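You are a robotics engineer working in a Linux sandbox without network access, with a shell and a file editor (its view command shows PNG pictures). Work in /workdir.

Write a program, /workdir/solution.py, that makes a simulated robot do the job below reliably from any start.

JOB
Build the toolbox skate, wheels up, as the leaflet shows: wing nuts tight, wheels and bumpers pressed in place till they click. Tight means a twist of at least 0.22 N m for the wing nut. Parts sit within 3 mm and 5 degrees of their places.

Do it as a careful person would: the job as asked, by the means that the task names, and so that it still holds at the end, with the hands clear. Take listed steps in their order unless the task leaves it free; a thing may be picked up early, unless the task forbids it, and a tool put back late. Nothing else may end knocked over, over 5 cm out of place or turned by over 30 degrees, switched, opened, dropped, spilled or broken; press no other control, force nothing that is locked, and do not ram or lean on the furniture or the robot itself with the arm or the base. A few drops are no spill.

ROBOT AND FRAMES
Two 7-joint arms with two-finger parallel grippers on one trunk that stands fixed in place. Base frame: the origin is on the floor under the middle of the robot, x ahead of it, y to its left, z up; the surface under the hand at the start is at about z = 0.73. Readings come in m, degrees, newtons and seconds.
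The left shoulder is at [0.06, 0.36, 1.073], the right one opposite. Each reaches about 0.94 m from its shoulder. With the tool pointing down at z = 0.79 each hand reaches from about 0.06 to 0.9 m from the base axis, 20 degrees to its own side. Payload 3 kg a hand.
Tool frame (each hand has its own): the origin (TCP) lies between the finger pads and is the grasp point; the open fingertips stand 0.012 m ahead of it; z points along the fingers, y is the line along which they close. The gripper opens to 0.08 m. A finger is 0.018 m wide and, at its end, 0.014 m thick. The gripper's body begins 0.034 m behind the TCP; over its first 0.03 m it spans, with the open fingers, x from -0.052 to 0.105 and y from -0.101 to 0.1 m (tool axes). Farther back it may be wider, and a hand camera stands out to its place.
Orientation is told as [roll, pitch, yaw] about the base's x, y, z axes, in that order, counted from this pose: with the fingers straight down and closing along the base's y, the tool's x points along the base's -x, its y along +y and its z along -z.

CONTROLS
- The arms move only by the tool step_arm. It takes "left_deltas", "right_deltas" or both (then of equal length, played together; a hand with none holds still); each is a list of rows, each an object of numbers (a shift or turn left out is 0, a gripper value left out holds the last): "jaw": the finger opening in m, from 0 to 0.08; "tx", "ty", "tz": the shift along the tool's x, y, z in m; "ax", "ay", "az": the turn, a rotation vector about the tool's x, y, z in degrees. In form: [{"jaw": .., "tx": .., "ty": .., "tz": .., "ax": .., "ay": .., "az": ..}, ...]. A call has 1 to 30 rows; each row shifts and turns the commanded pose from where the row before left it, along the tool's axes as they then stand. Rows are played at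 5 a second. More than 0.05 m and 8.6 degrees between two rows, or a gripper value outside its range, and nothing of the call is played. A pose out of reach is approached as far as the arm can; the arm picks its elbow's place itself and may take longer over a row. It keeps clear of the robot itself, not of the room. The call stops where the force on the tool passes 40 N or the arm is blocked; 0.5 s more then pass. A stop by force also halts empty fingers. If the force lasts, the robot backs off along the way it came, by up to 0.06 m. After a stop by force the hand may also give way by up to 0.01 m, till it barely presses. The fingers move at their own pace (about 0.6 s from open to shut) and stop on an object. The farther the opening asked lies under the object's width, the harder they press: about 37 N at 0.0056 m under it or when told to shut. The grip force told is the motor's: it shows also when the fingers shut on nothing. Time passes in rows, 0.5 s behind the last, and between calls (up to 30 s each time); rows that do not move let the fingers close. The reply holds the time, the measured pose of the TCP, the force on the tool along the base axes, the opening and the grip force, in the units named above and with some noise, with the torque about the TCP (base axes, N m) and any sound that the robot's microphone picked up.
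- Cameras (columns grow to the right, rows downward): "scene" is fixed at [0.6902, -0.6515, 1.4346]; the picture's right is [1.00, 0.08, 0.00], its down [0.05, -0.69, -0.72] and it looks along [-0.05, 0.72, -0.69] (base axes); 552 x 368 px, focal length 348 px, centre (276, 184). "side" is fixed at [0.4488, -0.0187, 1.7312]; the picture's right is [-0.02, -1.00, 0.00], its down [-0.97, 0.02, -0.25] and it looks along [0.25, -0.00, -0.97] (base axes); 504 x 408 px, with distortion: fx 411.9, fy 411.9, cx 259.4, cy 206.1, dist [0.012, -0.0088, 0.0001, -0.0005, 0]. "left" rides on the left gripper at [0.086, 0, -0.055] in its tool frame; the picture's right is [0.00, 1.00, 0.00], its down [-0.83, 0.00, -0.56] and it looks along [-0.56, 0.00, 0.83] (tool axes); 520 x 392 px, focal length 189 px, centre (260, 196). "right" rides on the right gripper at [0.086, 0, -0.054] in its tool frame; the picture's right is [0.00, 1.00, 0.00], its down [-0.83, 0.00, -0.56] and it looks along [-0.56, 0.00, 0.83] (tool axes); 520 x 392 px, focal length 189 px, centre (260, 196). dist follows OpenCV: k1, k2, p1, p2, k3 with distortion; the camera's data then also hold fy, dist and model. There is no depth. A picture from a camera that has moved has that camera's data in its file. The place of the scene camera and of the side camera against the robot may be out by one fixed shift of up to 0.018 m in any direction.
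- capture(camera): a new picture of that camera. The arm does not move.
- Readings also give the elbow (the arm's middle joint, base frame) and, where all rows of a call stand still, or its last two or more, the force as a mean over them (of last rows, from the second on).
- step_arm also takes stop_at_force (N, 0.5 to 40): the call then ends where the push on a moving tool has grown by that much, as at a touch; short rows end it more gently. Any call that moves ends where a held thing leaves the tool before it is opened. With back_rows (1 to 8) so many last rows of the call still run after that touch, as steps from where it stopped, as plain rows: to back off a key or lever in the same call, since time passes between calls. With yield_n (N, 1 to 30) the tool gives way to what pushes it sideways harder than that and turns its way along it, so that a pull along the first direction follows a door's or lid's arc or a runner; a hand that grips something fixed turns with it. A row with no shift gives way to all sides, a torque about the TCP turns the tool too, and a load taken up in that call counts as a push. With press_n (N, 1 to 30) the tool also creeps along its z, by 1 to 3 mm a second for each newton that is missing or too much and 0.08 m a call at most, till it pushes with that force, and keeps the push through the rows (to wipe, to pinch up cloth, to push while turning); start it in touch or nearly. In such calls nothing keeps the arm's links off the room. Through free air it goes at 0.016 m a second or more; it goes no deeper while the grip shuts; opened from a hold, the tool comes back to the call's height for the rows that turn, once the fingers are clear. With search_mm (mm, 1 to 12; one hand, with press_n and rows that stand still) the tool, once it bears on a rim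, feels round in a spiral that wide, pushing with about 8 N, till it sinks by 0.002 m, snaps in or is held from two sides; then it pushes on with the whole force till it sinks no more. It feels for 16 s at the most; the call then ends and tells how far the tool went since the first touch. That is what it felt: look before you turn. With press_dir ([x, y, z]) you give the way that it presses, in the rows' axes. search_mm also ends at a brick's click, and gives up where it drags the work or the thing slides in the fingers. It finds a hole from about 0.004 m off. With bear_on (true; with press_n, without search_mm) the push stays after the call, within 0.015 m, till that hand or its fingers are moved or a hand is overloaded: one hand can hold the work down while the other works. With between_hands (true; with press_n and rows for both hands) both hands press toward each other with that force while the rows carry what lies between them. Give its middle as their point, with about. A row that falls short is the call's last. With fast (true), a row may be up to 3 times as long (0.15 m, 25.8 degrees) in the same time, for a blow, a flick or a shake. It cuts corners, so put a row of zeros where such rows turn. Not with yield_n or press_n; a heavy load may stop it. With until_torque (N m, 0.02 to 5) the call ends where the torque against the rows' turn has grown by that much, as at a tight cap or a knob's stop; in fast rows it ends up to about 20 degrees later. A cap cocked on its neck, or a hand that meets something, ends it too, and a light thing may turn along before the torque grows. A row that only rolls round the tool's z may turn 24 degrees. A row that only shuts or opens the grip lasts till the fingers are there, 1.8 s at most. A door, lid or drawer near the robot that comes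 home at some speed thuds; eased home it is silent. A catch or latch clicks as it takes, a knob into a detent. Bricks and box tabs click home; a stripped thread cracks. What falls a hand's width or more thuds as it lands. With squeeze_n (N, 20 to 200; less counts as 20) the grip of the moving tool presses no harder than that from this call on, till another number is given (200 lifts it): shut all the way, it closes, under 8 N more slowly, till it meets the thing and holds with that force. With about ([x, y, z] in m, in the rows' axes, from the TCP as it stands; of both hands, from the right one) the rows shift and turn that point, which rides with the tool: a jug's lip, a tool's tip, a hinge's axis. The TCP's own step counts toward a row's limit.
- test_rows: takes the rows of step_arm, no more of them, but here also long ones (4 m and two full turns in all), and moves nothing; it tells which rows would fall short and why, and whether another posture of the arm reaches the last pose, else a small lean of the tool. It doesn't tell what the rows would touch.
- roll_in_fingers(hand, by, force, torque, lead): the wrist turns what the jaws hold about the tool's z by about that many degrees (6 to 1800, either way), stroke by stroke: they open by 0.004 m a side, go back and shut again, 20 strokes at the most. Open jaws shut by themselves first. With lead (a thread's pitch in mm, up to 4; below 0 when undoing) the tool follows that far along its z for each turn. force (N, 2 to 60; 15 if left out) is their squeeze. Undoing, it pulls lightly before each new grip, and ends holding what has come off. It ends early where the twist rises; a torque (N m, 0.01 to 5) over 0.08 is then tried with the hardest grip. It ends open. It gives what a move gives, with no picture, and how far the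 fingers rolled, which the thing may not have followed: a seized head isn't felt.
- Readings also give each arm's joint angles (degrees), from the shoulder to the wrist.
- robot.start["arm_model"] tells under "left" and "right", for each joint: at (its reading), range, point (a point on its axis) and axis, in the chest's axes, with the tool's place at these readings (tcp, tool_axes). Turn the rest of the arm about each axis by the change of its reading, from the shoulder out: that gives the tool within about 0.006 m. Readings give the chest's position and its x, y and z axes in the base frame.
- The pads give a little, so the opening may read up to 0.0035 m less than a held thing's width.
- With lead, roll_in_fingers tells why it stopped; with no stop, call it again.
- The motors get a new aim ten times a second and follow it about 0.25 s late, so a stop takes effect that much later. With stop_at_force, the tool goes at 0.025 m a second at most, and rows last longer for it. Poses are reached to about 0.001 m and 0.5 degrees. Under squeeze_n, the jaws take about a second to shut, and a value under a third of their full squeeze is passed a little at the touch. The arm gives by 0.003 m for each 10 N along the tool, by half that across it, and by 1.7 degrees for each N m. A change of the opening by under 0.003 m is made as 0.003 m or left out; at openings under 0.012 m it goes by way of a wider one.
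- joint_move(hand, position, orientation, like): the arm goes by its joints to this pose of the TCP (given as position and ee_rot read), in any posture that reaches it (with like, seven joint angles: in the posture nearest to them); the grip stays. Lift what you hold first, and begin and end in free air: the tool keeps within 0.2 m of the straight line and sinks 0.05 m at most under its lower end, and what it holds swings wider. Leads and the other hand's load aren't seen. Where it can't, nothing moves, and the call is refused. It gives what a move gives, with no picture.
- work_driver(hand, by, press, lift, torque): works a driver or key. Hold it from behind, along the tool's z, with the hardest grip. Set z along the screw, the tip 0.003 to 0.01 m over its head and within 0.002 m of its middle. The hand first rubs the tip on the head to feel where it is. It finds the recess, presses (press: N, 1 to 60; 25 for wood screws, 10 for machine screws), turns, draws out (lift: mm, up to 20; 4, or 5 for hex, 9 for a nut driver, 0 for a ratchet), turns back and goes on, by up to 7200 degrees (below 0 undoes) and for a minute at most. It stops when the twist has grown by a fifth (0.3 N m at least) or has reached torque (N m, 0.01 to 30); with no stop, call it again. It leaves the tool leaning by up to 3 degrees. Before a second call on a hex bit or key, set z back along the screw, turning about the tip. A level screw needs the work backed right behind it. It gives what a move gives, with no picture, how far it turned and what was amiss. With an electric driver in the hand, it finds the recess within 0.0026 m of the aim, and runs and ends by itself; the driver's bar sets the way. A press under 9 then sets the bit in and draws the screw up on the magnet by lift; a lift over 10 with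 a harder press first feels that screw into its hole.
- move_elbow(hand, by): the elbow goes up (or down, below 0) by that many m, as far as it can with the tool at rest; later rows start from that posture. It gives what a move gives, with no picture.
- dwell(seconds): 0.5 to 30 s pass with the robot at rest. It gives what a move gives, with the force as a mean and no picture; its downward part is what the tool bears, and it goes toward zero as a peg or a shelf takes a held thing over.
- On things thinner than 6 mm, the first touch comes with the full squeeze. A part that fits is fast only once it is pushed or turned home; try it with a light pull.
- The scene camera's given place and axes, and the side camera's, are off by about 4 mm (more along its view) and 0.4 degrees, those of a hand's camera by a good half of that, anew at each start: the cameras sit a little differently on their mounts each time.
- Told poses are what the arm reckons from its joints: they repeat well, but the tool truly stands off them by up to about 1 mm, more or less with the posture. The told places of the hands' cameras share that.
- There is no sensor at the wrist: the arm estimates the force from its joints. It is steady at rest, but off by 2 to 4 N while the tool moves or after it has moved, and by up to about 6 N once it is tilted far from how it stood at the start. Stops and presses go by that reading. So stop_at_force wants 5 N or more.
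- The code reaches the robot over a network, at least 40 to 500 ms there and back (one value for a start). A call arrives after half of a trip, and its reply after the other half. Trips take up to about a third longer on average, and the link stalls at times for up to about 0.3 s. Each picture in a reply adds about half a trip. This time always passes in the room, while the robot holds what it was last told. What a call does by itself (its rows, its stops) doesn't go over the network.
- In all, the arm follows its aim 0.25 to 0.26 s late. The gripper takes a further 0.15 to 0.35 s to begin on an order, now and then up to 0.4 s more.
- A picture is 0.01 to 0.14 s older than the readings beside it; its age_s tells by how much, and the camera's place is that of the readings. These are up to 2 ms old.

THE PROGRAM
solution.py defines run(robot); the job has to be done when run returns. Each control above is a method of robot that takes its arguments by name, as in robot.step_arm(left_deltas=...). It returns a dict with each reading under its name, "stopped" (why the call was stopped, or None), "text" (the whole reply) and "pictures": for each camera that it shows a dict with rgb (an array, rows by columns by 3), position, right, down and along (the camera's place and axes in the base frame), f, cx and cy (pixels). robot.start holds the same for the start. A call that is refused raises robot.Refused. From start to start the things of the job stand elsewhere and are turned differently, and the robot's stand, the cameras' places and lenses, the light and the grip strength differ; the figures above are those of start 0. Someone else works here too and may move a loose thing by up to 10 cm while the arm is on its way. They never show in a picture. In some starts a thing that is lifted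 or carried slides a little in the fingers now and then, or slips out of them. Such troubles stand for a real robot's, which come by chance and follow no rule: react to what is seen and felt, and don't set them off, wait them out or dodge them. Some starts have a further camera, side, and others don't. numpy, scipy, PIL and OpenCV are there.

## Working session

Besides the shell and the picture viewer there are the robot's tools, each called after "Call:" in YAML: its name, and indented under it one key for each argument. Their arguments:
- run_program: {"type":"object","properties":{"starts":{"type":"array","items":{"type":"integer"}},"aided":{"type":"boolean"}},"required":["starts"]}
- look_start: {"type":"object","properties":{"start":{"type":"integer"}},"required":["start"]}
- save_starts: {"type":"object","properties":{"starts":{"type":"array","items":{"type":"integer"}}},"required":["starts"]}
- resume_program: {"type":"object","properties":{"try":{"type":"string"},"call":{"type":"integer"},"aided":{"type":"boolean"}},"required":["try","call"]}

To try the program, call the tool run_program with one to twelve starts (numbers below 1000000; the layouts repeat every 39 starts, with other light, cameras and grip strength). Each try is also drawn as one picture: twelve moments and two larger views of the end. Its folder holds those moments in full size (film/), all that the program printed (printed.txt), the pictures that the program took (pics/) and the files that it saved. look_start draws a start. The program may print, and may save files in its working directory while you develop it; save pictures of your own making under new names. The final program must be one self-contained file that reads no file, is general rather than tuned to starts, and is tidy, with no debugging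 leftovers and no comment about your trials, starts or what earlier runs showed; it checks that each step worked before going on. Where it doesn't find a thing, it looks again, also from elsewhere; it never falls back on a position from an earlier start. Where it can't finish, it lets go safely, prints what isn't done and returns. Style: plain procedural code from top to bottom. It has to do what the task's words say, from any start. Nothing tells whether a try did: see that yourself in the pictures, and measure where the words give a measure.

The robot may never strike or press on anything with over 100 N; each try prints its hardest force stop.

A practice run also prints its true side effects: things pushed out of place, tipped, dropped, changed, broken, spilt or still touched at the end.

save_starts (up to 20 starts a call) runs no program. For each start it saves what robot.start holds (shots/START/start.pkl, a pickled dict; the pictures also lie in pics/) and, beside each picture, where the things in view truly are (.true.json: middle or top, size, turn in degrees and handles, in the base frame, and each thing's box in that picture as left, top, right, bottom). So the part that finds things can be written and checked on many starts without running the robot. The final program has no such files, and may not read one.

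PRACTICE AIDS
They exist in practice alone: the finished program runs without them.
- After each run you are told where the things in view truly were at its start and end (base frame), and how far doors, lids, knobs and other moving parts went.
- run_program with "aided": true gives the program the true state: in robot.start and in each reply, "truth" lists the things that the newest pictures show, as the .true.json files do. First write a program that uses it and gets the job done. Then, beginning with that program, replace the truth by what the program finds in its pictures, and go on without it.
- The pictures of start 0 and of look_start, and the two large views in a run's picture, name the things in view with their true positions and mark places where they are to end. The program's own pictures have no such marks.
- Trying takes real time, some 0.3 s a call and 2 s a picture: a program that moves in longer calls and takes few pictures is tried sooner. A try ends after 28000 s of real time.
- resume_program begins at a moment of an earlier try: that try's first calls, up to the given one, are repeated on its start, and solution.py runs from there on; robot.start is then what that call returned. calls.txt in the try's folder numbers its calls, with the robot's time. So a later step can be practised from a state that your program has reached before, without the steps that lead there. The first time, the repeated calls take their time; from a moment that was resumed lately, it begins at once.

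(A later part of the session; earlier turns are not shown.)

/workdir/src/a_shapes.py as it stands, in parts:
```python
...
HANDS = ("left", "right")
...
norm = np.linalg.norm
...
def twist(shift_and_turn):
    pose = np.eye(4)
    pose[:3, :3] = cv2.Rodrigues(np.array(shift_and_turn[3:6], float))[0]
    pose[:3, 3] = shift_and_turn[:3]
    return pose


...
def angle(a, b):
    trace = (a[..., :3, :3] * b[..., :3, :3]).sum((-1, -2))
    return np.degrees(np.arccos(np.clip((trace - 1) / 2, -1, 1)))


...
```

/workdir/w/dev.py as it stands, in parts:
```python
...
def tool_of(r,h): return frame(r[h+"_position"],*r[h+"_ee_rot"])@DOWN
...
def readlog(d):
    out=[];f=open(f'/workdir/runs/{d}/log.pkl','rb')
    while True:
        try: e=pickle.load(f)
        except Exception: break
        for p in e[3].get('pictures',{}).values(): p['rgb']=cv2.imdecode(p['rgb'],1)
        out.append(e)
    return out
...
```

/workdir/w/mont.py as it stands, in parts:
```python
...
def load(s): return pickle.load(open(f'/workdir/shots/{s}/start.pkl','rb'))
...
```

```bash
cd /workdir/w; sed -n 1,60p ../runs/010_start0/notes.txt | cut -c1-200; cat > lg.py <<'E'
exec(open('dev.py').read())
run=sys.argv[1];a,b=int(sys.argv[2]),int(sys.argv[3])
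L=readlog(run)
for n,name,k,r in L:
    if not a<=n<=b or name in('note',): continue
    if name=='capture': print(n,'capture',k['camera'],r.get('time_s'));continue
    if name=='start': continue
    h='left' if ('left_deltas' in k or k.get('hand')=='left') else 'right'
    rows=k.get(h+'_deltas',[])
    o={x:y for x,y in k.items() if 'deltas' not in x}
    j=[round(x['jaw'],4) for x in rows if 'jaw' in x]
    print(n,'%.1f'%r['time_s'],name[:4],h[0],len(rows),j or '',o or '',np.array(r[h+'_position']),np.round(r[h+'_ee_rot']),'F',np.round(r[h+'_force']),'T',np.round(r[h+'_torque'],2),'w',r[h+'_gripper_width'],r[h+'_finger_force'],'J',np.round(r[h+'_joint angles']).astype(int) if len(sys.argv)>4 else '',(r['stopped'] or '')[:90],r.get('heard') or '')
E
python3 lg.py 010_start0 18 75
```

```text
18 41s PLAN fork left 0 13 0.40 [0.812 0.356 0.730]
21 66s refind fork 0.00 [4.3 4.0 -0.0] 4.03
21 66s FAILED the fork is not where it was seen
30 84s PLAN fork left None 28 5.98 [0.900 0.400 0.730]
34 104s refind fork 0.56 [-2.5 -1.6 0.1] 0.17
37 111s grip fork 0.03 36.00
38 112s FAILED stopped on the way: stopped in row 4 (left hand): the held thing left 
48 134s PLAN fork left None 35 6.03 [0.898 0.399 0.730]
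52 153s refind fork 0.49 [-1.4 -1.5 0.3] 0.27
58 164s grip fork 0.03 35.10
59 166s FAILED stopped on the way: stopped in row 3 (left hand): the held thing left 
69 185s PLAN fork left None 35 5.59 [0.890 0.402 0.730]
73 201s refind fork 0.46 [-1.4 -1.5 0.3] 0.21
76 208s grip fork 0.03 34.80
77 210s FAILED stopped on the way: stopped in row 3 (left hand): the held thing left 
87 229s PLAN fork left None 35 5.13 [0.882 0.404 0.730]
91 247s refind fork 0.48 [-0.8 -1.5 0.3] 0.19
94 254s grip fork 0.03 36.80
95 256s FAILED stopped on the way: stopped in row 3 (left hand): the held thing left 
105 275s PLAN fork left None 35 5.15 [0.873 0.406 0.730]
109 292s refind fork 0.47 [-1.2 -1.3 0.3] 0.28
112 298s grip fork 0.03 36.50
113 304s FAILED stopped on the way: stopped in row 27 (left hand): the held thing left
123 326s PLAN fork right 1 13 0.21 [0.495 0.173 0.730]
126 337s refind fork 0.84 [0.1 -0.5 0.1] 0.19
132 348s grip fork 0.04 37.00
133 350s FAILED stopped on the way: stopped in row 8 (right hand): the held thing left
143 370s PLAN fork right 1 13 0.56 [0.549 0.113 0.730]
147 386s refind fork 0.88 [0.4 -0.4 0.0] 0.04
153 397s grip fork 0.04 36.60
156 402s in hand fork 0.86 [-0.8 -0.6 0.5 -0.1 0.2 -0.0] 0.87 [-1.5 -0.5 1.2 -0.1 -0.1 -0.0]
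156 402s deck [0.9 0.6] [0.0 0.1 0.1]
159 409s fork over 1.00
163 413s deck [0.9 0.7] [0.3 -0.1 -0.1]
163 413s seat fork 0.85 [0.2 -0.9 0.7] 0.22
163 413s PLAN fork right 2 0 0.37 [0.514 0.050 0.730]
166 418s refind fork 0.84 [1.3 -0.2 -0.0] 0.93
171 427s grip fork 0.04 36.80
173 430s in hand fork 0.87 [-0.6 -0.5 -0.7 0.0 -0.4 -0.1] 0.87 [-0.5 -0.5 -0.7 0.0 -0.4 -0.1]
173 430s deck [0.9 0.4] [0.7 -0.4 0.1]
177 439s fork over 0.76
181 443s deck [0.9 0.5] [0.4 -0.4 -0.0]
181 443s seat fork 0.85 [-0.6 0.1 0.2] 0.49
181 443s PLAN fork left 0 13 1.04 [0.642 0.328 0.730]
185 454s refind fork 0.71 [-0.6 -1.4 0.2] 0.48
192 466s grip fork 0.04 36.60
193 470s FAILED stopped on the way: stopped in row 10 (left hand): the held thing left
203 489s PLAN fork left 3 0 1.55 [0.568 0.277 0.730]
207 505s refind fork 0.75 [-1.0 -1.2 0.1] 0.84
210 512s grip fork 0.04 37.10
214 519s in hand fork 0.64 [0.8 -0.0 -1.4 -0.0 -0.3 0.0] 0.67 [1.1 -0.1 -1.9 0.0 0.3 -0.0]
214 519s deck [1.0 0.3] [0.0 0.2 0.6]
218 527s fork over 0.97
222 531s deck [0.9 0.4] [-0.0 -0.0 0.6]
222 531s seat fork 0.77 [0.2 -0.2 1.4] 0.60
222 531s PLAN fork left 0 13 1.34 [0.607 0.150 0.730]
225 537s refind fork 0.33 [-2.1 -3.6 -0.0] 0.21
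225 537s FAILED the fork is not where it was seen
234 556s PLAN fork left 0 0 2.24 [0.608 -0.071 0.730]
238 573s refind fork 0.29 [-4.8 -3.6 -0.0] 0.62
18 capture left None
19 64.7 step l 16 [0.048]  [0.8122 0.3561 0.8028] [  0.   0. -76.] F [ 1. -1.  0.] T [ 0.03  0.   -0.06] w 0.048 0.0 J   
20 65.9 step l 1   [0.8121 0.356  0.8032] [  0.   0. -76.] F [ 0. -1.  0.] T [ 0.05 -0.02 -0.05] w 0.048 0.0 J   
21 capture left None
22 70.0 step l 12 [0.08]  [0.5743 0.2402 0.9612] [-0. 18.  0.] F [ 1. -1. -1.] T [-0.03 -0.02 -0.06] w 0.08 0.1 J   
23 capture left None
24 72.8 step l 6 [0.08]  [0.7654 0.2401 0.9193] [ -0. -14. -10.] F [-0. -0. -1.] T [-0.02 -0.13 -0.02] w 0.08 0.1 J   
25 capture left None
26 77.5 step l 15   [0.4207 0.6608 0.9789] [-0. -0. 10.] F [-0.  0. -1.] T [ 0.03 -0.1   0.01] w 0.08 0.0 J   
27 81.5 step r 15 [0.08]  [ 0.5741 -0.1598  0.9582] [-0. 18.  0.] F [ 2.  1. -2.] T [-0.02  0.16  0.15] w 0.08 0.1 J   
28 capture right None
29 84.3 step r 6 [0.08]  [ 0.7651 -0.1605  0.9191] [  0. -14.  10.] F [ 2. -0. -2.] T [0.06 0.13 0.08] w 0.08 0.1 J   
30 capture right None
31 95.9 step r 17   [ 0.4205 -0.6602  0.9804] [  0.  -0. -10.] F [ 3.  0. -2.] T [0.   0.19 0.08] w 0.08 0.0 J   
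32 102.4 step l 27 [0.048]  [0.8821 0.4005 0.8037] [  -0.   16. -178.] F [-0.  1.  0.] T [ 0.02 -0.03 -0.05] w 0.048 0.1 J   
33 103.5 step l 1   [0.8821 0.4009 0.804 ] [  -0.   16. -178.] F [0. 1. 0.] T [ 0.04 -0.02 -0.04] w 0.048 0.1 J   
34 capture left None
35 105.6 step l 2   [0.8797 0.3987 0.7992] [   0.   16. -178.] F [0. 0. 0.] T [-0.1  -0.05 -0.01] w 0.048 0.0 J   
36 108.5 step l 10  {'stop_at_force': 10} [0.8792 0.398  0.7543] [   0.   16. -178.] F [1. 1. 1.] T [-0.13  0.03  0.05] w 0.048 0.0 J   
37 110.6 step l 1 [0.0]  [0.8819 0.3981 0.7648] [   0.   17. -178.] F [ 1.  1. 13.] T [-0.16 -0.02 -0.02] w 0.0324 36.0 J   
38 112.2 step l 25   [0.8741 0.3934 0.805 ] [   1.   16. -176.] F [ 1.  0. -0.] T [-0.18  0.08 -0.06] w 0.0 28.9 J  stopped in row 4 (left hand): the held thing left the tool; the commanded pose is now the  
39 113.9 step l 1 [0.048]  [0.8742 0.3935 0.8051] [   1.   16. -176.] F [ 0.  1. -1.] T [-0.08 -0.02  0.  ] w 0.0481 0.1 J   
40 120.1 step l 26 [0.08]  [0.5749 0.2398 0.9586] [ 0. 18.  0.] F [2. 0. 0.] T [-0.15  0.11 -0.04] w 0.08 0.1 J   
41 capture left None
42 122.9 step l 6 [0.08]  [0.7651 0.2397 0.9211] [  0. -14. -10.] F [-0.  2.  0.] T [-0.22 -0.07 -0.12] w 0.08 0.0 J   
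43 capture left None
44 127.5 step l 15   [0.4196 0.6606 0.9772] [-1. -0. 10.] F [0. 0. 0.] T [-0.06  0.01  0.04] w 0.08 0.0 J   
45 131.5 step r 15 [0.08]  [ 0.5745 -0.1603  0.9591] [-0. 18. -0.] F [ 0.  0. -0.] T [-0.11 -0.05  0.11] w 0.08 0.0 J   
46 capture right None
47 134.3 step r 6 [0.08]  [ 0.7649 -0.1595  0.9202] [  0. -14.  10.] F [ 2.  1. -3.] T [-0.23  0.23 -0.06] w 0.08 0.1 J   
48 capture right None
49 146.2 step r 17   [ 0.4184 -0.6593  0.977 ] [  0.  -0. -10.] F [ 1.  2. -1.] T [-0.1   0.17  0.08] w 0.08 0.1 J   
50 150.9 step l 15 [0.048]  [0.8802 0.4015 0.8029] [  0. -16.  -7.] F [-0.  0. -0.] T [-0.05 -0.1   0.08] w 0.048 0.0 J   
51 152.8 step l 1   [0.8807 0.4011 0.8028] [  0. -16.  -7.] F [-1.  0. -0.] T [-0.06 -0.12 -0.04] w 0.048 0.2 J   
52 capture left None
53 154.9 step l 2   [0.8789 0.399  0.7996] [  0. -16.  -7.] F [-0.  0.  0.] T [-0.01 -0.13  0.09] w 0.048 0.0 J   
54 157.8 step l 10  {'stop_at_force': 10} [0.88   0.4003 0.7531] [  0. -16.  -7.] F [ 1. -0.  1.] T [0.04 0.   0.08] w 0.048 0.0 J   
55 159.2 step l 2   [0.8801 0.3991 0.755 ] [  0. -16.  -7.] F [ 1. -1. -0.] T [0.06 0.07 0.09] w 0.048 0.0 J   
56 160.5 step l 2   [0.88   0.4002 0.7551] [ -0. -16.  -7.] F [ 0. -1.  0.] T [ 0.01 -0.11  0.06] w 0.048 0.0 J   
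57 161.8 step l 2   [0.879  0.399  0.7538] [  0. -16.  -7.] F [-0. -0.  1.] T [ 0.19 -0.15  0.04] w 0.048 0.0 J   
58 163.9 step l 1 [0.0]  [0.8819 0.3984 0.764 ] [  0. -16.  -7.] F [ 0. -2. 14.] T [-0.04  0.05  0.07] w 0.0329 35.1 J   
59 165.6 step l 30   [0.8804 0.399  0.8343] [  0. -16.  -7.] F [0. 0. 0.] T [-0.06 -0.01 -0.07] w 0.0 28.2 J  stopped in row 3 (left hand): the held thing left the tool; the commanded pose is now the  
60 167.3 step l 1 [0.048]  [0.8804 0.3991 0.8342] [  0. -16.  -7.] F [0. 0. 0.] T [-0.12  0.01  0.02] w 0.0477 0.0 J   
61 170.5 step l 11 [0.08]  [0.5745 0.2398 0.9593] [ 0. 18. -0.] F [ 1. -0.  0.] T [-0.12  0.01 -0.09] w 0.0796 0.0 J   
62 capture left None
63 173.4 step l 6 [0.08]  [0.7648 0.2405 0.9203] [ -0. -14. -10.] F [ 0. -0.  0.] T [-0.06 -0.08 -0.09] w 0.0796 0.0 J   
64 capture left None
65 178.3 step l 15   [0.4217 0.6618 0.9801] [ 0. -0. 10.] F [ 1.  0. -0.] T [ 0.03 -0.03  0.06] w 0.0796 0.1 J   
66 182.2 step r 15 [0.08]  [ 0.574  -0.1597  0.9595] [ 0. 18. -0.] F [ 1. -1.  0.] T [0.12 0.09 0.1 ] w 0.08 0.1 J   
67 capture right None
68 185.0 step r 6 [0.08]  [ 0.7657 -0.1596  0.9196] [  0. -14.  10.] F [ 1.  1. -1.] T [-0.2  0.  -0.1] w 0.08 0.0 J   
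69 capture right None
70 195.5 step r 17   [ 0.4199 -0.6599  0.9796] [ -0.  -0. -10.] F [ 2.  0. -3.] T [-0.03  0.37  0.06] w 0.08 0.0 J   
71 199.6 step l 15 [0.048]  [0.873  0.4064 0.8039] [ -0. -16. -10.] F [-0.  0. -0.] T [ 0.02 -0.1   0.01] w 0.0477 0.1 J   
72 200.7 step l 1   [0.8728 0.4064 0.8044] [ -0. -16. -10.] F [-1.  0. -0.] T [ 0.01 -0.11  0.  ] w 0.0477 0.0 J   
73 capture left None
74 202.8 step l 2   [0.8723 0.403  0.7998] [ -0. -16. -10.] F [0. 1. 0.] T [-0.1  -0.02  0.  ] w 0.0477 0.0 J   
75 205.7 step l 10  {'stop_at_force': 10} [0.8713 0.4031 0.7544] [  0. -16. -10.] F [0. 0. 1.] T [-0.01 -0.03 -0.09] w 0.0477 0.0 J   
```

```bash
cd /workdir/w; python3 lg.py 010_start0 124 134; python3 lg.py 010_start0 148 162;  python3 lg.py 010_start0 186 194; python3 lg.py 010_start0 394 412;  python3 lg.py 010_start0 426 452 j
```

```text
124 335.9 step r 13 [0.048]  [0.4936 0.1737 0.8059] [-0.  0. 86.] F [ 3.  3. -1.] T [-0.3   0.25  0.01] w 0.048 0.1 J   
125 337.0 step r 1   [0.4938 0.1736 0.8058] [-0.  0. 86.] F [ 3.  3. -1.] T [-0.29  0.26  0.01] w 0.048 0.1 J   
126 capture right None
127 339.0 step r 2   [0.4947 0.1731 0.7987] [-0.  0. 86.] F [ 2.  2. -2.] T [-0.18  0.32  0.01] w 0.048 0.1 J   
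128 341.8 step r 9  {'stop_at_force': 10} [0.4948 0.1735 0.7549] [-0. -0. 86.] F [ 0.  1. -2.] T [-0.05  0.13  0.17] w 0.048 0.1 J   
129 343.2 step r 2   [0.4948 0.1725 0.7547] [ 0.  0. 86.] F [ 1.  1. -2.] T [-0.1   0.23  0.2 ] w 0.048 0.1 J   
130 344.6 step r 2   [0.4949 0.1725 0.7537] [-0.  0. 86.] F [ 1.  1. -1.] T [-0.02  0.16  0.21] w 0.048 0.1 J   
131 346.0 step r 2   [0.4946 0.1734 0.7546] [-0. -0. 86.] F [ 1.  1. -2.] T [-0.09  0.16  0.19] w 0.048 0.0 J   
132 348.0 step r 1 [0.0]  [0.4945 0.1734 0.7546] [-0. -0. 86.] F [ 1.  1. -2.] T [-0.04  0.15  0.17] w 0.036 37.0 J   
133 350.5 step r 14   [0.6039 0.0332 0.8055] [-0. -0. 88.] F [ 1.  1. -2.] T [-0.16  0.02  0.12] w 0.0 25.0 J  stopped in row 8 (right hand): the held thing left the tool; the commanded pose is now the 
134 352.2 step r 1 [0.048]  [0.6042 0.0329 0.8052] [-0.  0. 88.] F [ 1.  0. -2.] T [-0.04  0.08  0.07] w 0.0475 0.1 J   
148 388.4 step r 2   [0.5494 0.1116 0.7991] [-0. -0. 92.] F [ 3. -0. -2.] T [0.01 0.34 0.13] w 0.0475 0.1 J   
149 391.1 step r 9  {'stop_at_force': 10} [0.5494 0.1137 0.7541] [ 0. -0. 92.] F [ 2.  1. -1.] T [-0.12  0.2   0.11] w 0.0475 0.0 J   
150 392.4 step r 2   [0.5488 0.1116 0.7542] [ 0.  0. 92.] F [ 2.  2. -1.] T [-0.22  0.31  0.07] w 0.0475 0.0 J   
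151 393.8 step r 2   [0.5498 0.1127 0.754 ] [ 0.  0. 92.] F [ 3.  2. -1.] T [-0.26  0.38  0.05] w 0.0475 0.0 J   
152 395.1 step r 2   [0.5485 0.1126 0.7543] [ 0. -0. 91.] F [ 2.  2. -1.] T [-0.29  0.3   0.07] w 0.0475 0.1 J   
153 397.1 step r 1 [0.0]  [0.5488 0.1124 0.7555] [ 0. -1. 91.] F [1. 1. 1.] T [0.07 0.16 0.12] w 0.036 36.6 J   
154 400.5 step r 12   [ 0.6867 -0.0721  0.7866] [ 0.  0. 90.] F [ 2.  3. -2.] T [-0.41  0.27  0.07] w 0.036 37.5 J   
155 401.9 step r 2   [ 0.6869 -0.0725  0.7879] [ 0.  0. 90.] F [ 3.  3. -2.] T [-0.41  0.35  0.13] w 0.036 37.2 J   
156 capture right None
157 404.0 step r 2   [ 0.6845 -0.0735  0.7801] [-0.  0. 90.] F [ 4.  3. -1.] T [-0.33  0.44  0.11] w 0.036 36.7 J   
158 405.3 step r 2   [ 0.6855 -0.0737  0.7798] [ 0. -0. 90.] F [ 3.  3. -3.] T [-0.31  0.35  0.06] w 0.036 37.4 J   
159 408.7 step r 11  {'stop_at_force': 9} [ 0.6864 -0.0737  0.7636] [-0. -0. 90.] F [ 3.  2. -0.] T [-0.29  0.43  0.11] w 0.036 37.5 J  stopped in row 11 (right hand): the force on the tool changed by as much as was asked; the 
160 410.2 step r 1 [0.048]  [ 0.6865 -0.0737  0.7635] [ 0. -0. 90.] F [ 3.  2. -0.] T [-0.25  0.41  0.11] w 0.048 0.2 J   
161 411.5 step r 2   [ 0.6857 -0.0735  0.808 ] [-0. -0. 90.] F [ 1.  0. -1.] T [-0.05  0.18  0.03] w 0.048 0.0 J   
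162 412.6 step r 1   [ 0.6857 -0.0736  0.8079] [ 0. -0. 90.] F [ 1.  1. -0.] T [-0.08  0.19  0.03] w 0.048 0.0 J   
186 456.4 step l 2   [0.6429 0.3265 0.8004] [ -0.  -0. -64.] F [1. 0. 1.] T [-0.15 -0.04 -0.01] w 0.048 0.1 J   
187 457.7 step l 2   [0.6418 0.3265 0.7992] [ -0.  -0. -64.] F [1. 0. 1.] T [-0.2   0.04  0.  ] w 0.048 0.2 J   
188 460.4 step l 9  {'stop_at_force': 10} [0.6415 0.3263 0.7536] [  0.  -0. -64.] F [ 1.  0. -0.] T [-0.08  0.09  0.  ] w 0.048 0.0 J   
189 461.7 step l 2   [0.6416 0.3276 0.7549] [ -0.  -0. -64.] F [ 1.  0. -1.] T [-0.03  0.04  0.04] w 0.048 0.0 J   
190 463.1 step l 2   [0.6424 0.3263 0.7538] [ -0.  -0. -64.] F [0. 0. 0.] T [-0.09  0.04 -0.05] w 0.048 0.0 J   
191 464.4 step l 2   [0.6415 0.3263 0.7541] [  0.  -0. -64.] F [ 0. -0. -0.] T [ 0.   -0.09  0.  ] w 0.048 0.1 J   
192 466.5 step l 1 [0.0]  [0.6419 0.3265 0.7544] [  0.  -0. -64.] F [ 0. -0. -0.] T [ 0.05  0.04 -0.05] w 0.036 36.6 J   
193 469.5 step l 11   [0.6864 0.153  0.7944] [  0.   0. -90.] F [ 1. -0. -0.] T [-0.01  0.14 -0.08] w 0.0 28.4 J  stopped in row 10 (left hand): the held thing left the tool; the commanded pose is now the 
194 471.0 step l 1 [0.048]  [0.6864 0.153  0.7943] [  0.   0. -90.] F [ 0. -0. -0.] T [ 0.05  0.01 -0.08] w 0.0483 0.1 J   
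394 1001.7 step r 2   [ 0.8909 -0.2452  0.7924] [  -0.   40. -131.] F [ 1.  0. -2.] T [ 0.22  0.03 -0.01] w 0.0469 0.0 J   
395 1004.5 step r 9  {'stop_at_force': 10} [ 0.8909 -0.2446  0.7476] [  -0.   40. -132.] F [ 2.  2. -3.] T [ 0.16  0.15 -0.04] w 0.0469 0.0 J   
396 1006.5 step r 1 [0.0]  [ 0.8909 -0.2444  0.7476] [  -0.   40. -132.] F [ 2.  2. -3.] T [ 0.16  0.15 -0.04] w 0.0345 36.9 J   
397 1013.6 step r 30   [0.4593 0.0324 0.8253] [-0. 40. 45.] F [ 3.  0. -1.] T [-0.14  0.26  0.01] w 0.0345 37.4 J   
398 1015.3 step r 4   [0.4595 0.0316 0.7698] [-0. 40. 44.] F [ 2.  1. -1.] T [-0.22  0.2   0.19] w 0.0345 36.8 J   
399 1016.5 step r 1   [0.4595 0.0317 0.7701] [-0. 40. 45.] F [ 2.  1. -1.] T [-0.22  0.19  0.19] w 0.0345 36.9 J   
400 capture right None
401 1018.5 step r 2   [0.4588 0.0327 0.7533] [ 0. 40. 45.] F [ 3.  2. -1.] T [-0.31  0.13  0.22] w 0.0345 37.2 J   
402 1022.6 step r 17  {'stop_at_force': 5} [0.4573 0.0315 0.7474] [ 0. 40. 45.] F [ 3.  2. -1.] T [-0.38  0.12  0.26] w 0.0345 36.7 J  stopped in row 16 (right hand): the force on the tool changed by as much as was asked; the 
403 1024.0 step r 1 [0.047]  [0.4574 0.0316 0.7474] [ 0. 40. 45.] F [ 3.  3. -1.] T [-0.4   0.13  0.26] w 0.0475 0.1 J   
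404 1030.6 step r 22   [ 0.4233 -0.6602  0.9792] [  0.   0. -10.] F [ 3.  0. -1.] T [-0.02  0.35  0.04] w 0.0475 0.2 J   
405 1036.7 step l 22 [0.029]  [ 0.5298 -0.1314  0.7932] [  0.  -0. -15.] F [0. 1. 0.] T [-0.19  0.02 -0.03] w 0.0288 0.1 J   
406 1037.8 step l 1   [ 0.5298 -0.1314  0.7932] [  0.  -0. -15.] F [0. 1. 0.] T [-0.16  0.02 -0.02] w 0.0288 0.0 J   
407 capture left None
408 1039.8 step l 2   [ 0.5296 -0.1314  0.7902] [  0.  -0. -16.] F [-0.  0.  1.] T [-0.08 -0.02 -0.06] w 0.0288 0.1 J   
409 1042.7 step l 10  {'stop_at_force': 10} [ 0.5296 -0.1324  0.7451] [  0.  -0. -15.] F [0. 1. 0.] T [-0.11  0.02  0.04] w 0.0288 0.0 J   
410 1044.2 step l 1 [0.0]  [ 0.5296 -0.1323  0.7453] [  0.  -0. -15.] F [0. 1. 0.] T [-0.07  0.01  0.03] w 0.0161 37.0 J   
411 1047.2 step l 14   [0.6334 0.0159 0.8251] [0. 0. 4.] F [ 0.  1. -0.] T [-0.18  0.03 -0.05] w 0.0 28.8 J  stopped in row 8 (left hand): the held thing left the tool; the commanded pose is now the  
412 1048.7 step l 1 [0.029]  [0.6333 0.016  0.825 ] [0. 0. 4.] F [-0.  1.  0.] T [-0.16  0.   -0.05] w 0.029 0.0 J   
426 1082.4 step l 2   [ 0.5002 -0.08    0.7902] [-0. -0. 12.] F [ 0.  1. -0.] T [-0.16  0.03 -0.06] w 0.0293 0.1 J [ 51  37  -6 110   7  32  53]  
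427 1083.7 step l 2   [ 0.4988 -0.0803  0.7895] [-0. -0. 12.] F [ 0.  1. -0.] T [-0.1   0.11 -0.01] w 0.0293 0.2 J [ 51  37  -6 110   7  33  53]  
428 1086.3 step l 9  {'stop_at_force': 10} [ 0.499  -0.0796  0.7438] [ 0.  0. 13.] F [-0.  1. -1.] T [ 0.01 -0.14 -0.05] w 0.0293 0.0 J [ 50  43  -5 108   7  30  53]  
429 1087.6 step l 2   [ 0.5    -0.0797  0.7451] [-0. -0. 12.] F [ 0.  0. -1.] T [-0.08 -0.04 -0.1 ] w 0.0293 0.0 J [ 50  43  -5 108   7  29  52]  
430 1089.0 step l 2   [ 0.4991 -0.0807  0.7448] [-0. -0. 12.] F [ 0.  1. -2.] T [-0.09  0.05 -0.02] w 0.0293 0.0 J [ 50  43  -5 108   7  29  52]  
431 1090.3 step l 2   [ 0.4998 -0.079   0.7445] [ 0.  0. 13.] F [ 1.  0. -1.] T [-0.05  0.07 -0.16] w 0.0293 0.1 J [ 50  43  -5 108   8  29  52]  
432 1091.8 step l 1 [0.0]  [ 0.4997 -0.0791  0.7445] [ 0.  0. 13.] F [ 0.  0. -1.] T [-0.05  0.05 -0.16] w 0.0161 36.5 J [ 50  43  -5 108   8  29  52]  
433 1095.4 step l 13   [0.6866 0.0942 0.779 ] [ 0. -0. 15.] F [-0.  1. -1.] T [ 0.03 -0.08  0.06] w 0.0161 37.0 J [30 47 -8 94  8 39 33]  
434 1096.8 step l 2   [0.6864 0.0953 0.7775] [ 0. -0. 15.] F [-0.  0. -0.] T [0.09 0.03 0.  ] w 0.0161 36.5 J [30 47 -8 94  8 39 33]  
435 capture left None
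436 1098.9 step l 2   [0.6855 0.096  0.7703] [-0.  0. 16.] F [-0.  0. -0.] T [ 0.   -0.05 -0.03] w 0.0161 36.8 J [29 48 -7 94  9 39 33]  
437 1100.2 step l 2   [0.6856 0.0946 0.7702] [ 0.  0. 15.] F [ 0.  0. -0.] T [-0.1  -0.04 -0.09] w 0.0161 36.6 J [29 48 -7 94  8 40 33]  
438 1101.5 step l 2   [0.6853 0.0958 0.7702] [ 0.  0. 15.] F [ 0.  0. -0.] T [-0.02 -0.01 -0.08] w 0.0161 36.9 J [29 48 -7 94  8 39 33]  
439 1104.2 step l 9  {'stop_at_force': 6} [0.6862 0.0956 0.7645] [ 0. -0. 15.] F [ 2. -0. -0.] T [-0.1   0.02 -0.08] w 0.0151 37.3 J [29 48 -7 94  9 38 33] stopped in row 9 (left hand): the force on the tool changed by as much as was asked; the c 
440 1109.9 step l 24  {'press_n': 6} [0.6852 0.0956 0.7632] [  0.   0. 176.] F [-3.  1.  7.] T [-0.12  0.04  0.04] w 0.0151 37.0 J [  -3   54   30   92  -36   44 -141]  
441 1112.6 step l 9  {'stop_at_force': 13} [0.6852 0.0956 0.7632] [  0.   0. 176.] F [  4.  -2. -11.] T [-0.09 -0.06  0.  ] w 0.0151 37.0 J [  -3   54   30   92  -36   44 -142]  
442 1116.3 step l 21   [0.6857 0.0959 0.7817] [ 0.  0. 93.] F [ 0.  1. -1.] T [-0.12  0.02 -0.03] w 0.0 26.3 J [ -31   90   80   89  -90   80 -209] stopped in row 13 (left hand): the held thing left the tool; the commanded pose is now the 
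443 1117.5 step l 11   [0.6857 0.0959 0.7817] [ 0.  0. 93.] F [ 0.  1. -0.] T [-0.09  0.07 -0.06] w 0.0 26.1 J [ -31   90   80   89  -90   80 -209]  
444 1118.5 step l 11   [0.6857 0.0958 0.7817] [ 0.  0. 93.] F [ 0.  1. -0.] T [-0.1   0.07 -0.06] w 0.0 26.0 J [ -31   90   80   89  -90   80 -209]  
445 1119.7 step l 11   [0.6857 0.0959 0.7817] [ 0.  0. 93.] F [ 0.  1. -0.] T [-0.11  0.07 -0.05] w 0.0 26.3 J [ -31   90   80   89  -90   80 -209]  
446 1121.2 step l 1 [0.029]  [0.6857 0.0958 0.7817] [ 0.  0. 93.] F [ 0.  1. -0.] T [-0.12  0.08 -0.05] w 0.029 0.0 J [ -31   90   80   89  -90   80 -209]  
447 1122.4 step l 14 [0.08]  [0.6857 0.0959 0.7817] [ 0.  0. 93.] F [ 0.  1. -0.] T [-0.09  0.08 -0.05] w 0.029 0.0 J [ -31   90   80   89  -90   80 -209]  
448 1123.5 step l 15 [0.08]  [0.6857 0.0959 0.7817] [ 0.  0. 93.] F [ 0.  1. -0.] T [-0.1   0.07 -0.05] w 0.029 0.1 J [ -31   90   80   89  -90   80 -209]  
449 1124.7 step l 18   [0.6846 0.097  0.7819] [ 0.  0. 93.] F [0. 1. 0.] T [-0.12  0.04  0.02] w 0.029 0.0 J [ -31   91   80   90  -90   81 -209]  
450 1125.9 step l 18   [0.6844 0.0979 0.7823] [ 0.  0. 93.] F [ 0.  1. -1.] T [-0.25 -0.12 -0.12] w 0.029 0.2 J [ -31   90   79   90  -89   79 -209]  
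451 1127.3 step l 14 [0.08]  [0.6844 0.0981 0.7821] [ 0.  0. 93.] F [ 0.  1. -0.] T [-0.25 -0.13 -0.12] w 0.029 0.0 J [ -31   90   79   90  -89   79 -209]  
452 1128.6 step l 15 [0.08]  [0.6844 0.0981 0.7822] [ 0.  0. 93.] F [ 0.  1. -1.] T [-0.23 -0.14 -0.12] w 0.029 0.1 J [ -31   90   79   90  -89   79 -209]  
```

```bash
cd /workdir; ls runs/010_start0 | head -20; cat runs/010_start0/printed.txt | tail -30 | cut -c1-300; ls runs/010_start0/film; python3 - <<'E'
import pickle
d=pickle.load(open('/workdir/shots/0/start.pkl','rb'))
for h in ('left','right'): print(d['arm_model'][h]['range'], d['arm_model'][h]['at'])
E
```

```text
calls.txt
film
film.png
log.pkl
notes.txt
pics
printed.txt
solution.py
Traceback (most recent call last):
  File "solution.py", line 1551, in run
    _run(robot)
    ~~~~^^^^^^^
  File "solution.py", line 1517, in run
    travel(hand, state["rest"][hand])
    ~~~~~~^^^^^^^^^^^^^^^^^^^^^^^^^^^
  File "solution.py", line 882, in travel
    raise Failed("the arm fell short")
<run_path>.Failed: the arm fell short
00_0s.png
01_41s.png
02_102s.png
03_155s.png
04_222s.png
05_323s.png
06_504s.png
07_711s.png
08_939s.png
09_1110s.png
10_1297s.png
11_1497s.png
[[-164.0, 164.0], [-99.0, 99.0], [-164.0, 164.0], [6.0, 174.0], [-164.0, 164.0], [-33.0, 179.0], [-209.0, 119.0]] [8.34, 0.12, 5.12, 123.15, -0.03, 56.71, 13.49]
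[[-164.0, 164.0], [-99.0, 99.0], [-164.0, 164.0], [6.0, 174.0], [-164.0, 164.0], [-33.0, 179.0], [-209.0, 119.0]] [11.0, -12.33, 6.92, 140.19, 1.87, 52.02, 16.62]
```

```bash
cd /workdir/w; python3 - <<'E'
exec(open('dev.py').read())
L=readlog('010_start0')
for n,name,k,r in L:
    if n in (133,193,411) and name!='note': print(r['text'][:900]); print([{a:round(b,3) for a,b in x.items() if abs(b)>1e-3} for x in (k.get('left_deltas') or k.get('right_deltas'))]); print(list(r.keys()))
E
```

```text
time_s: 350.5
left_position: [0.4194, 0.6593, 0.9794]
left_ee_rot: [0.0, -0.2, 10.1]
left_force: [-0.7, 0.2, -0.4]
left_torque: [-0.06, -0.15, 0.0]
left_gripper_width: 0.08
left_finger_force: 0.0
left_joint angles: [-4.7, -7.7, -35.1, 140.7, -6.1, 45.6, -25.1]
left_elbow: [0.0811, 0.409, 1.395]
right_position: [0.6039, 0.0332, 0.8055]
right_ee_rot: [-0.1, -0.1, 88.4]
right_force: [0.7, 1.4, -2.5]
right_torque: [-0.16, 0.02, 0.12]
right_gripper_width: 0.0
right_finger_force: 25.0
right_joint angles: [-109.1, -52.2, 139.1, 95.5, 43.1, 49.0, -76.9]
right_elbow: [0.2049, -0.1059, 1.2179]
right joints allow a turn about the tool's z of: [200.0, -140.0]
chest position: [-0.0001, 0.0001, 1.073]
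chest axes: [[1.0, -0.0001, 0.0001], [0.0001, 1.0, -0.0001], [-0.0001, 0.0001, 1.0]]
stopped in row 8 (right hand): the held thing left the tool; the commanded pose is now the measured one
[{'tz': -0.025}, {'tz': -0.025}, {}, {'tx': 0.029, 'ty': -0.026, 'ax': -0.013, 'ay': 0.061, 'az': -0.522}, {'tx': 0.029, 'ty': -0.026, 'ax': -0.014, 'ay': 0.061, 'az': -0.522}, {'tx': 0.029, 'ty': -0.026, 'ax': -0.014, 'ay': 0.061, 'az': -0.522}, {'tx': 0.03, 'ty': -0.025, 'ax': -0.015, 'ay': 0.061, 'az': -0.522}, {'tx': 0.03, 'ty': -0.025, 'ax': -0.016, 'ay': 0.061, 'az': -0.522}, {'tx': 0.03, 'ty': -0.025, 'ax': -0.016, 'ay': 0.061, 'az': -0.522}, {'tx': 0.03, 'ty': -0.024, 'ax': -0.017, 'ay': 0.061, 'az': -0.522}, {'tx': 0.031, 'ty': -0.024, 'ax': -0.017, 'ay': 0.06, 'az': -0.522}, {}, {'tz': 0.017}, {}]
['stopped', 'text', 'time_s', 'left_position', 'left_ee_rot', 'left_force', 'left_torque', 'left_gripper_width', 'left_finger_force', 'left_joint angles', 'left_elbow', 'right_position', 'right_ee_rot', 'right_force', 'right_torque', 'right_gripper_width', 'right_finger_force', 'right_joint angles', 'right_elbow', "right joints allow a turn about the tool's z of", 'chest position', 'chest axes', 'stopped in row 8 (right hand)', 'pictures']
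time_s: 469.5
left_position: [0.6864, 0.153, 0.7944]
left_ee_rot: [0.2, 0.3, -89.8]
left_force: [1.1, -0.2, -0.2]
left_torque: [-0.01, 0.14, -0.08]
left_gripper_width: 0.0
left_finger_force: 28.4
left_joint angles: [15.1, 41.6, 3.5, 100.8, -4.3, 37.7, -68.7]
left_elbow: [0.3209, 0.285, 1.2549]
right_position: [0.4175, -0.6593, 0.9822]
right_ee_rot: [-0.1, -0.1, -10.2]
right_force: [2.0, 1.3, 0.1]
right_torque: [-0.07, 0.18, 0.02]
right_gripper_width: 0.048
right_finger_force: 0.0
right_joint angles: [-118.6, -30.0, 77.0, 138.7, 36.7, 54.7, -56.6]
right_elbow: [0.199, -0.2739, 1.356]
left joints allow a turn about the tool's z of: [170.0, -220.0]
chest position: [-0.0002, -0.0001, 1.073]
chest axes: [[1.0, -0.0001, 0.0002], [0.0001, 1.0, 0.0001], [-0.0002, -0.0001, 1.0]]
stopped in row 10 (left hand): the held thing left the tool; the commanded pose is now the measured one
[{'tz': -0.025}, {'tz': -0.025}, {}, {'tx': -0.035, 'ty': -0.007, 'ax': 0.044, 'ay': 0.1, 'az': 5.085}, {'tx': -0.036, 'ty': -0.004, 'ax': 0.053, 'ay': 0.096, 'az': 5.085}, {'tx': -0.036, 'ax': 0.061, 'ay': 0.091, 'az': 5.085}, {'tx': -0.036, 'ty': 0.002, 'ax': 0.069, 'ay': 0.085, 'az': 5.085}, {'tx': -0.035, 'ty': 0.006, 'ax': 0.076, 'ay': 0.078, 'az': 5.085}, {}, {'tz': 0.017}, {}]
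['stopped', 'text', 'time_s', 'left_position', 'left_ee_rot', 'left_force', 'left_torque', 'left_gripper_width', 'left_finger_force', 'left_joint angles', 'left_elbow', 'right_position', 'right_ee_rot', 'right_force', 'right_torque', 'right_gripper_width', 'right_finger_force', 'right_joint angles', 'right_elbow', "left joints allow a turn about the tool's z of", 'chest position', 'chest axes', 'stopped in row 10 (left hand)', 'pictures']
time_s: 1047.2
left_position: [0.6334, 0.0159, 0.8251]
left_ee_rot: [0.2, 0.4, 4.5]
left_force: [0.1, 1.3, -0.1]
left_torque: [-0.18, 0.03, -0.05]
left_gripper_width: 0.0
left_finger_force: 28.8
left_joint angles: [49.2, 41.8, -20.5, 98.1, 19.8, 44.0, 23.6]
left_elbow: [0.2569, 0.1759, 1.2569]
right_position: [0.4233, -0.6601, 0.9793]
right_ee_rot: [0.2, 0.3, -9.7]
right_force: [0.7, 0.6, -0.3]
right_torque: [0.04, 0.09, 0.0]
right_gripper_width: 0.0475
right_finger_force: 0.1
right_joint angles: [-129.1, -59.8, 80.3, 134.5, 61.3, 75.9, -72.8]
right_elbow: [0.2911, -0.205, 1.244]
left joints allow a turn about the tool's z of: [270.0, -110.0]
chest position: [0.0001, 0.0, 1.073]
chest axes: [[1.0, 0.0001, -0.0001], [-0.0001, 1.0, 0.0], [0.0001, 0.0, 1.0]]
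stopped in row 8 (left hand): the held thing left the tool; the commanded pose is now the measured one
[{'tz': -0.04}, {'tz': -0.04}, {}, {'tx': -0.013, 'ty': 0.037, 'ax': 0.013, 'ay': 0.016, 'az': -4.311}, {'tx': -0.016, 'ty': 0.036, 'ax': 0.011, 'ay': 0.016, 'az': -4.311}, {'tx': -0.019, 'ty': 0.035, 'ax': 0.01, 'ay': 0.017, 'az': -4.311}, {'tx': -0.021, 'ty': 0.033, 'ax': 0.009, 'ay': 0.018, 'az': -4.311}, {'tx': -0.024, 'ty': 0.032, 'ax': 0.007, 'ay': 0.019, 'az': -4.311}, {'tx': -0.026, 'ty': 0.03, 'ax': 0.006, 'ay': 0.019, 'az': -4.311}, {'tx': -0.028, 'ty': 0.028, 'ax': 0.005, 'ay': 0.02, 'az': -4.311}, {}, {'tz': 0.023}, {'tz': 0.023}, {}]
['stopped', 'text', 'time_s', 'left_position', 'left_ee_rot', 'left_force', 'left_torque', 'left_gripper_width', 'left_finger_force', 'left_joint angles', 'left_elbow', 'right_position', 'right_ee_rot', 'right_force', 'right_torque', 'right_gripper_width', 'right_finger_force', 'right_joint angles', 'right_elbow', "left joints allow a turn about the tool's z of", 'chest position', 'chest axes', 'stopped in row 8 (left hand)', 'pictures']
```

```bash
cd /workdir; ls runs; for r in runs/00[3-8]*; do echo $r $(wc -l < $r/calls.txt) $(tail -1 $r/calls.txt | cut -c1-80) $(grep -c "held thing" $r/printed.txt); done; head -30 runs/010_start0/calls.txt | cut -c1-150; ls runs/003*; grep -i -n "slip\|slid\|trouble" -r runs/*/printed.txt runs/*/calls.txt | head
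```

```text
003_start0
004_start0
005_start0
006_start0
007_start0
008_start0
009_start21
009_start3
009_start31
009_start5
010_start0
runs/003_start0 36 36 45.0 s capture 0
runs/004_start0 60 60 100.3 s test_rows 0
runs/005_start0 52 52 289.7 s capture 0
runs/006_start0 95 95 354.0 s capture 0
runs/007_start0 159 159 451.3 s capture 0
runs/008_start0 147 147 435.2 s capture 0
1 4.4 s step_arm
2 6.3 s step_arm
3 6.8 s capture
4 9.3 s step_arm
5 9.7 s capture
6 13.3 s step_arm
7 13.7 s capture
8 17.9 s step_arm
9 18.4 s capture
10 25.8 s step_arm
11 29.5 s step_arm
12 29.9 s capture
13 32.3 s step_arm
14 32.7 s capture
15 36.3 s step_arm
16 36.8 s capture
17 40.9 s step_arm
18 41.3 s capture
19 64.7 s step_arm
20 65.9 s step_arm
21 66.2 s capture
22 70.0 s step_arm
23 70.4 s capture
24 72.8 s step_arm
25 73.2 s capture
26 77.5 s step_arm
27 81.5 s step_arm
28 81.9 s capture
29 84.3 s step_arm
30 84.7 s capture
calls.txt
film
film.png
leaf0.pkl
leaf0.png
leaf1.pkl
leaf1.png
leaf2.pkl
leaf2.png
leaf3.pkl
leaf3.png
leaf4.pkl
leaf4.png
leaf5.pkl
leaf5.png
leaf6.pkl
leaf6.png
leaf7.pkl
leaf7.png
leaf8.pkl
leaf8.png
obj0.pkl
obj0.png
obj1.pkl
obj1.png
obj2.pkl
obj2.png
obj3.pkl
obj3.png
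obj4.pkl
obj4.png
obj5.pkl
obj5.png
obj6.pkl
obj6.png
obj7.pkl
obj7.png
pics
printed.txt
solution.py
```

View /workdir/runs/010_start0/film/09_1110s.png

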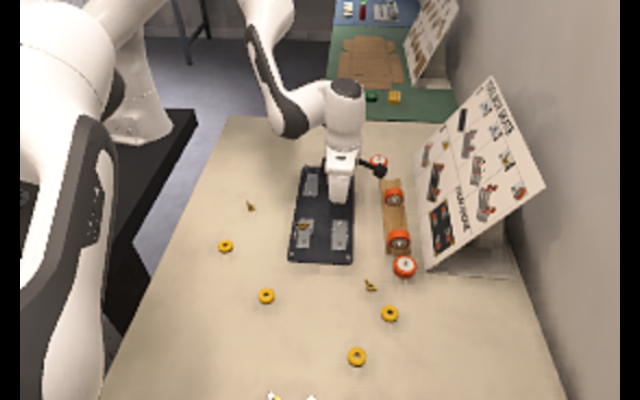

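```bash
cd /workdir/w; cat > trk.py <<'E'
exec(open('dev.py').read())
L=readlog(sys.argv[1]);cmd={h:tool_of(L[0][3],h) for h in HANDS};prev={h:cmd[h].copy() for h in HANDS};pe={h:np.zeros(3) for h in HANDS}
S=[];B=[]
for n,name,k,r in L[1:]:
    if name in('note','capture') or n>440: continue
    h='left' if 'left_deltas' in k else 'right'
    c0=cmd[h].copy()
    for x in k.get(h+'_deltas',[]):
        cmd[h]=cmd[h]@twist([x.get(a,0) for a in('tx','ty','tz')]+[np.radians(x.get(a,0)) for a in('ax','ay','az')])
    m=tool_of(r,h)
    if r['stopped'] or 'press_n' in k: cmd[h]=m.copy()
    e=(m-cmd[h])[:3,3]*1000;d=(cmd[h]-c0)[:3,3]*1000;mv=(m-prev[h])[:3,3]*1000
    if not r['stopped'] and m[2,3]<0.83 and r[h+'_finger_force']<100:
        (S if 0.1<norm(d)<3 else B).append(np.r_[n,norm(d),e,pe[h],d,mv,angle(m,cmd[h])])
    prev[h]=m;pe[h]=e
S=np.array(S);B=np.array(B)
print(np.round(S[:25],1))
for nm,A in (('small',S),('big',B[B[:,1]>3]),('still',B[B[:,1]<.1])):
    A=A[norm(A[:,2:5],axis=1)<4]
    print(nm,len(A),'rms e',np.sqrt((A[:,2:5]**2).mean(0)),'mean',A[:,2:5].mean(0),'corr w prev',[round(np.corrcoef(A[:,2+i],A[:,5+i])[0,1],2) for i in range(3)],'ang',A[:,-1].mean())
print('gain',(S[:,8:11]*S[:,11:14]).sum()/(S[:,8:11]**2).sum())
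E
python3 trk.py 010_start0
```

```text
[[ 55.    1.6  -0.2   0.4  -0.7  -0.5   0.9  -1.2  -0.2  -0.8   1.4   0.1  -1.2   1.9   0.5]
 [ 56.    0.7  -0.    1.1  -0.1  -0.2   0.4  -0.7  -0.3   0.4  -0.5  -0.1   1.1   0.1   0.2]
 [ 57.    0.9  -0.8   0.5  -0.8  -0.    1.1  -0.1  -0.2  -0.7  -0.6  -1.   -1.2  -1.3   0.2]
 [129.    0.9   0.5  -0.8  -6.1   0.4  -0.4  -6.5  -0.1  -0.7  -0.6   0.   -1.   -0.2   0.7]
 [130.    0.5   0.8  -1.1  -6.7   0.5  -0.8  -6.1  -0.1   0.3  -0.4   0.1   0.   -1.    0.8]
 [131.    0.7   0.7  -0.5  -6.4   0.8  -1.1  -6.7  -0.2   0.3   0.6  -0.3   0.9   0.9   0.5]
 [150.    1.3  -1.4   0.   -1.2  -1.1   0.9  -1.1  -0.2  -1.3   0.2  -0.6  -2.1   0.1   0.5]
 [151.    0.9  -0.8   0.3  -1.6  -1.4   0.   -1.2   0.4   0.8   0.1   1.    1.1  -0.2   0.6]
 [152.    0.8  -1.5   0.5  -1.6  -0.8   0.3  -1.6  -0.6  -0.3   0.3  -1.3  -0.1   0.3   0.1]
 [155.    1.1   0.2   0.9  -1.   -0.6   0.8  -1.4  -0.6  -0.5   0.8   0.2  -0.4   1.3   0.5]
 [158.    0.9  -0.6   0.7  -1.2  -0.7   0.9  -0.9   0.9  -0.   -0.    1.   -0.2  -0.3   0.2]
 [168.    0.9  -0.5   0.6  -1.1  -0.4   0.7  -0.8   0.2  -0.3  -0.8   0.1  -0.4  -1.1   0.3]
 [170.    0.8  -1.   -0.2  -1.3  -0.6  -0.3  -1.1   0.2   0.8   0.1  -0.2   0.9  -0.1   0.1]
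 [175.    0.8  -0.   -0.5  -1.4  -0.   -0.1  -1.   -0.3   0.6  -0.5  -0.3   0.3  -0.8   0.3]
 [176.    0.5  -0.1   0.4  -1.6  -0.   -0.5  -1.4  -0.    0.3   0.3  -0.1   1.2   0.1   0.3]
 [187.    1.5   0.   -0.7   1.5   0.2  -0.5   1.5  -1.    0.2  -1.1  -1.1   0.   -1.2   0.3]
 [189.    0.9  -0.6  -0.3   1.5  -0.3  -1.2   0.8   0.4   0.4   0.7   0.1   1.3   1.3   0.2]
 [190.    1.2  -0.2  -0.7   1.   -0.6  -0.3   1.5   0.3  -0.9  -0.6   0.8  -1.3  -1.1   0.2]
 [191.    0.8  -0.6  -1.1   0.9  -0.2  -0.7   1.   -0.5   0.4   0.5  -0.9   0.    0.3   0.3]
 [212.    0.9  -0.2   0.8   0.4  -0.3   0.9   1.   -0.2  -0.1   0.9  -0.1  -0.2   0.3   0.2]
 [213.    0.6  -0.    0.5   0.4  -0.2   0.8   0.4  -0.1   0.1   0.6   0.1  -0.1   0.6   0.2]
 [216.    0.5  -0.9   0.4   0.5  -0.5   0.4   0.    0.4   0.1   0.3   0.    0.1   0.8   0.1]
 [217.    0.6  -0.4   0.6   0.4  -0.9   0.4   0.5   0.4  -0.   -0.5   0.9   0.2  -0.6   0.3]
 [427.    1.    0.1  -1.5   0.9   0.7  -1.1   1.   -0.8   0.   -0.5  -1.4  -0.3  -0.7   0.6]
 [429.    1.    0.6  -1.1   0.4   0.   -1.4  -0.    0.4  -0.4   0.9   1.   -0.1   1.3   0.1]]
small 28 rms e [0.6044 0.8544 0.9531] mean [-0.2457 -0.1781 -0.1567] corr w prev [np.float64(0.71), np.float64(0.84), np.float64(0.93)] ang 0.279095662255101
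big 61 rms e [0.6523 0.7408 1.1658] mean [-0.3612 -0.1809 -0.1779] corr w prev [np.float64(0.08), np.float64(0.54), np.float64(0.15)] ang 0.3218628707968749
still 43 rms e [0.6442 0.5597 1.1062] mean [-0.2828 -0.2228 -0.2414] corr w prev [np.float64(0.96), np.float64(0.83), np.float64(0.97)] ang 0.26303838631027493
gain 1.311011379411287
```

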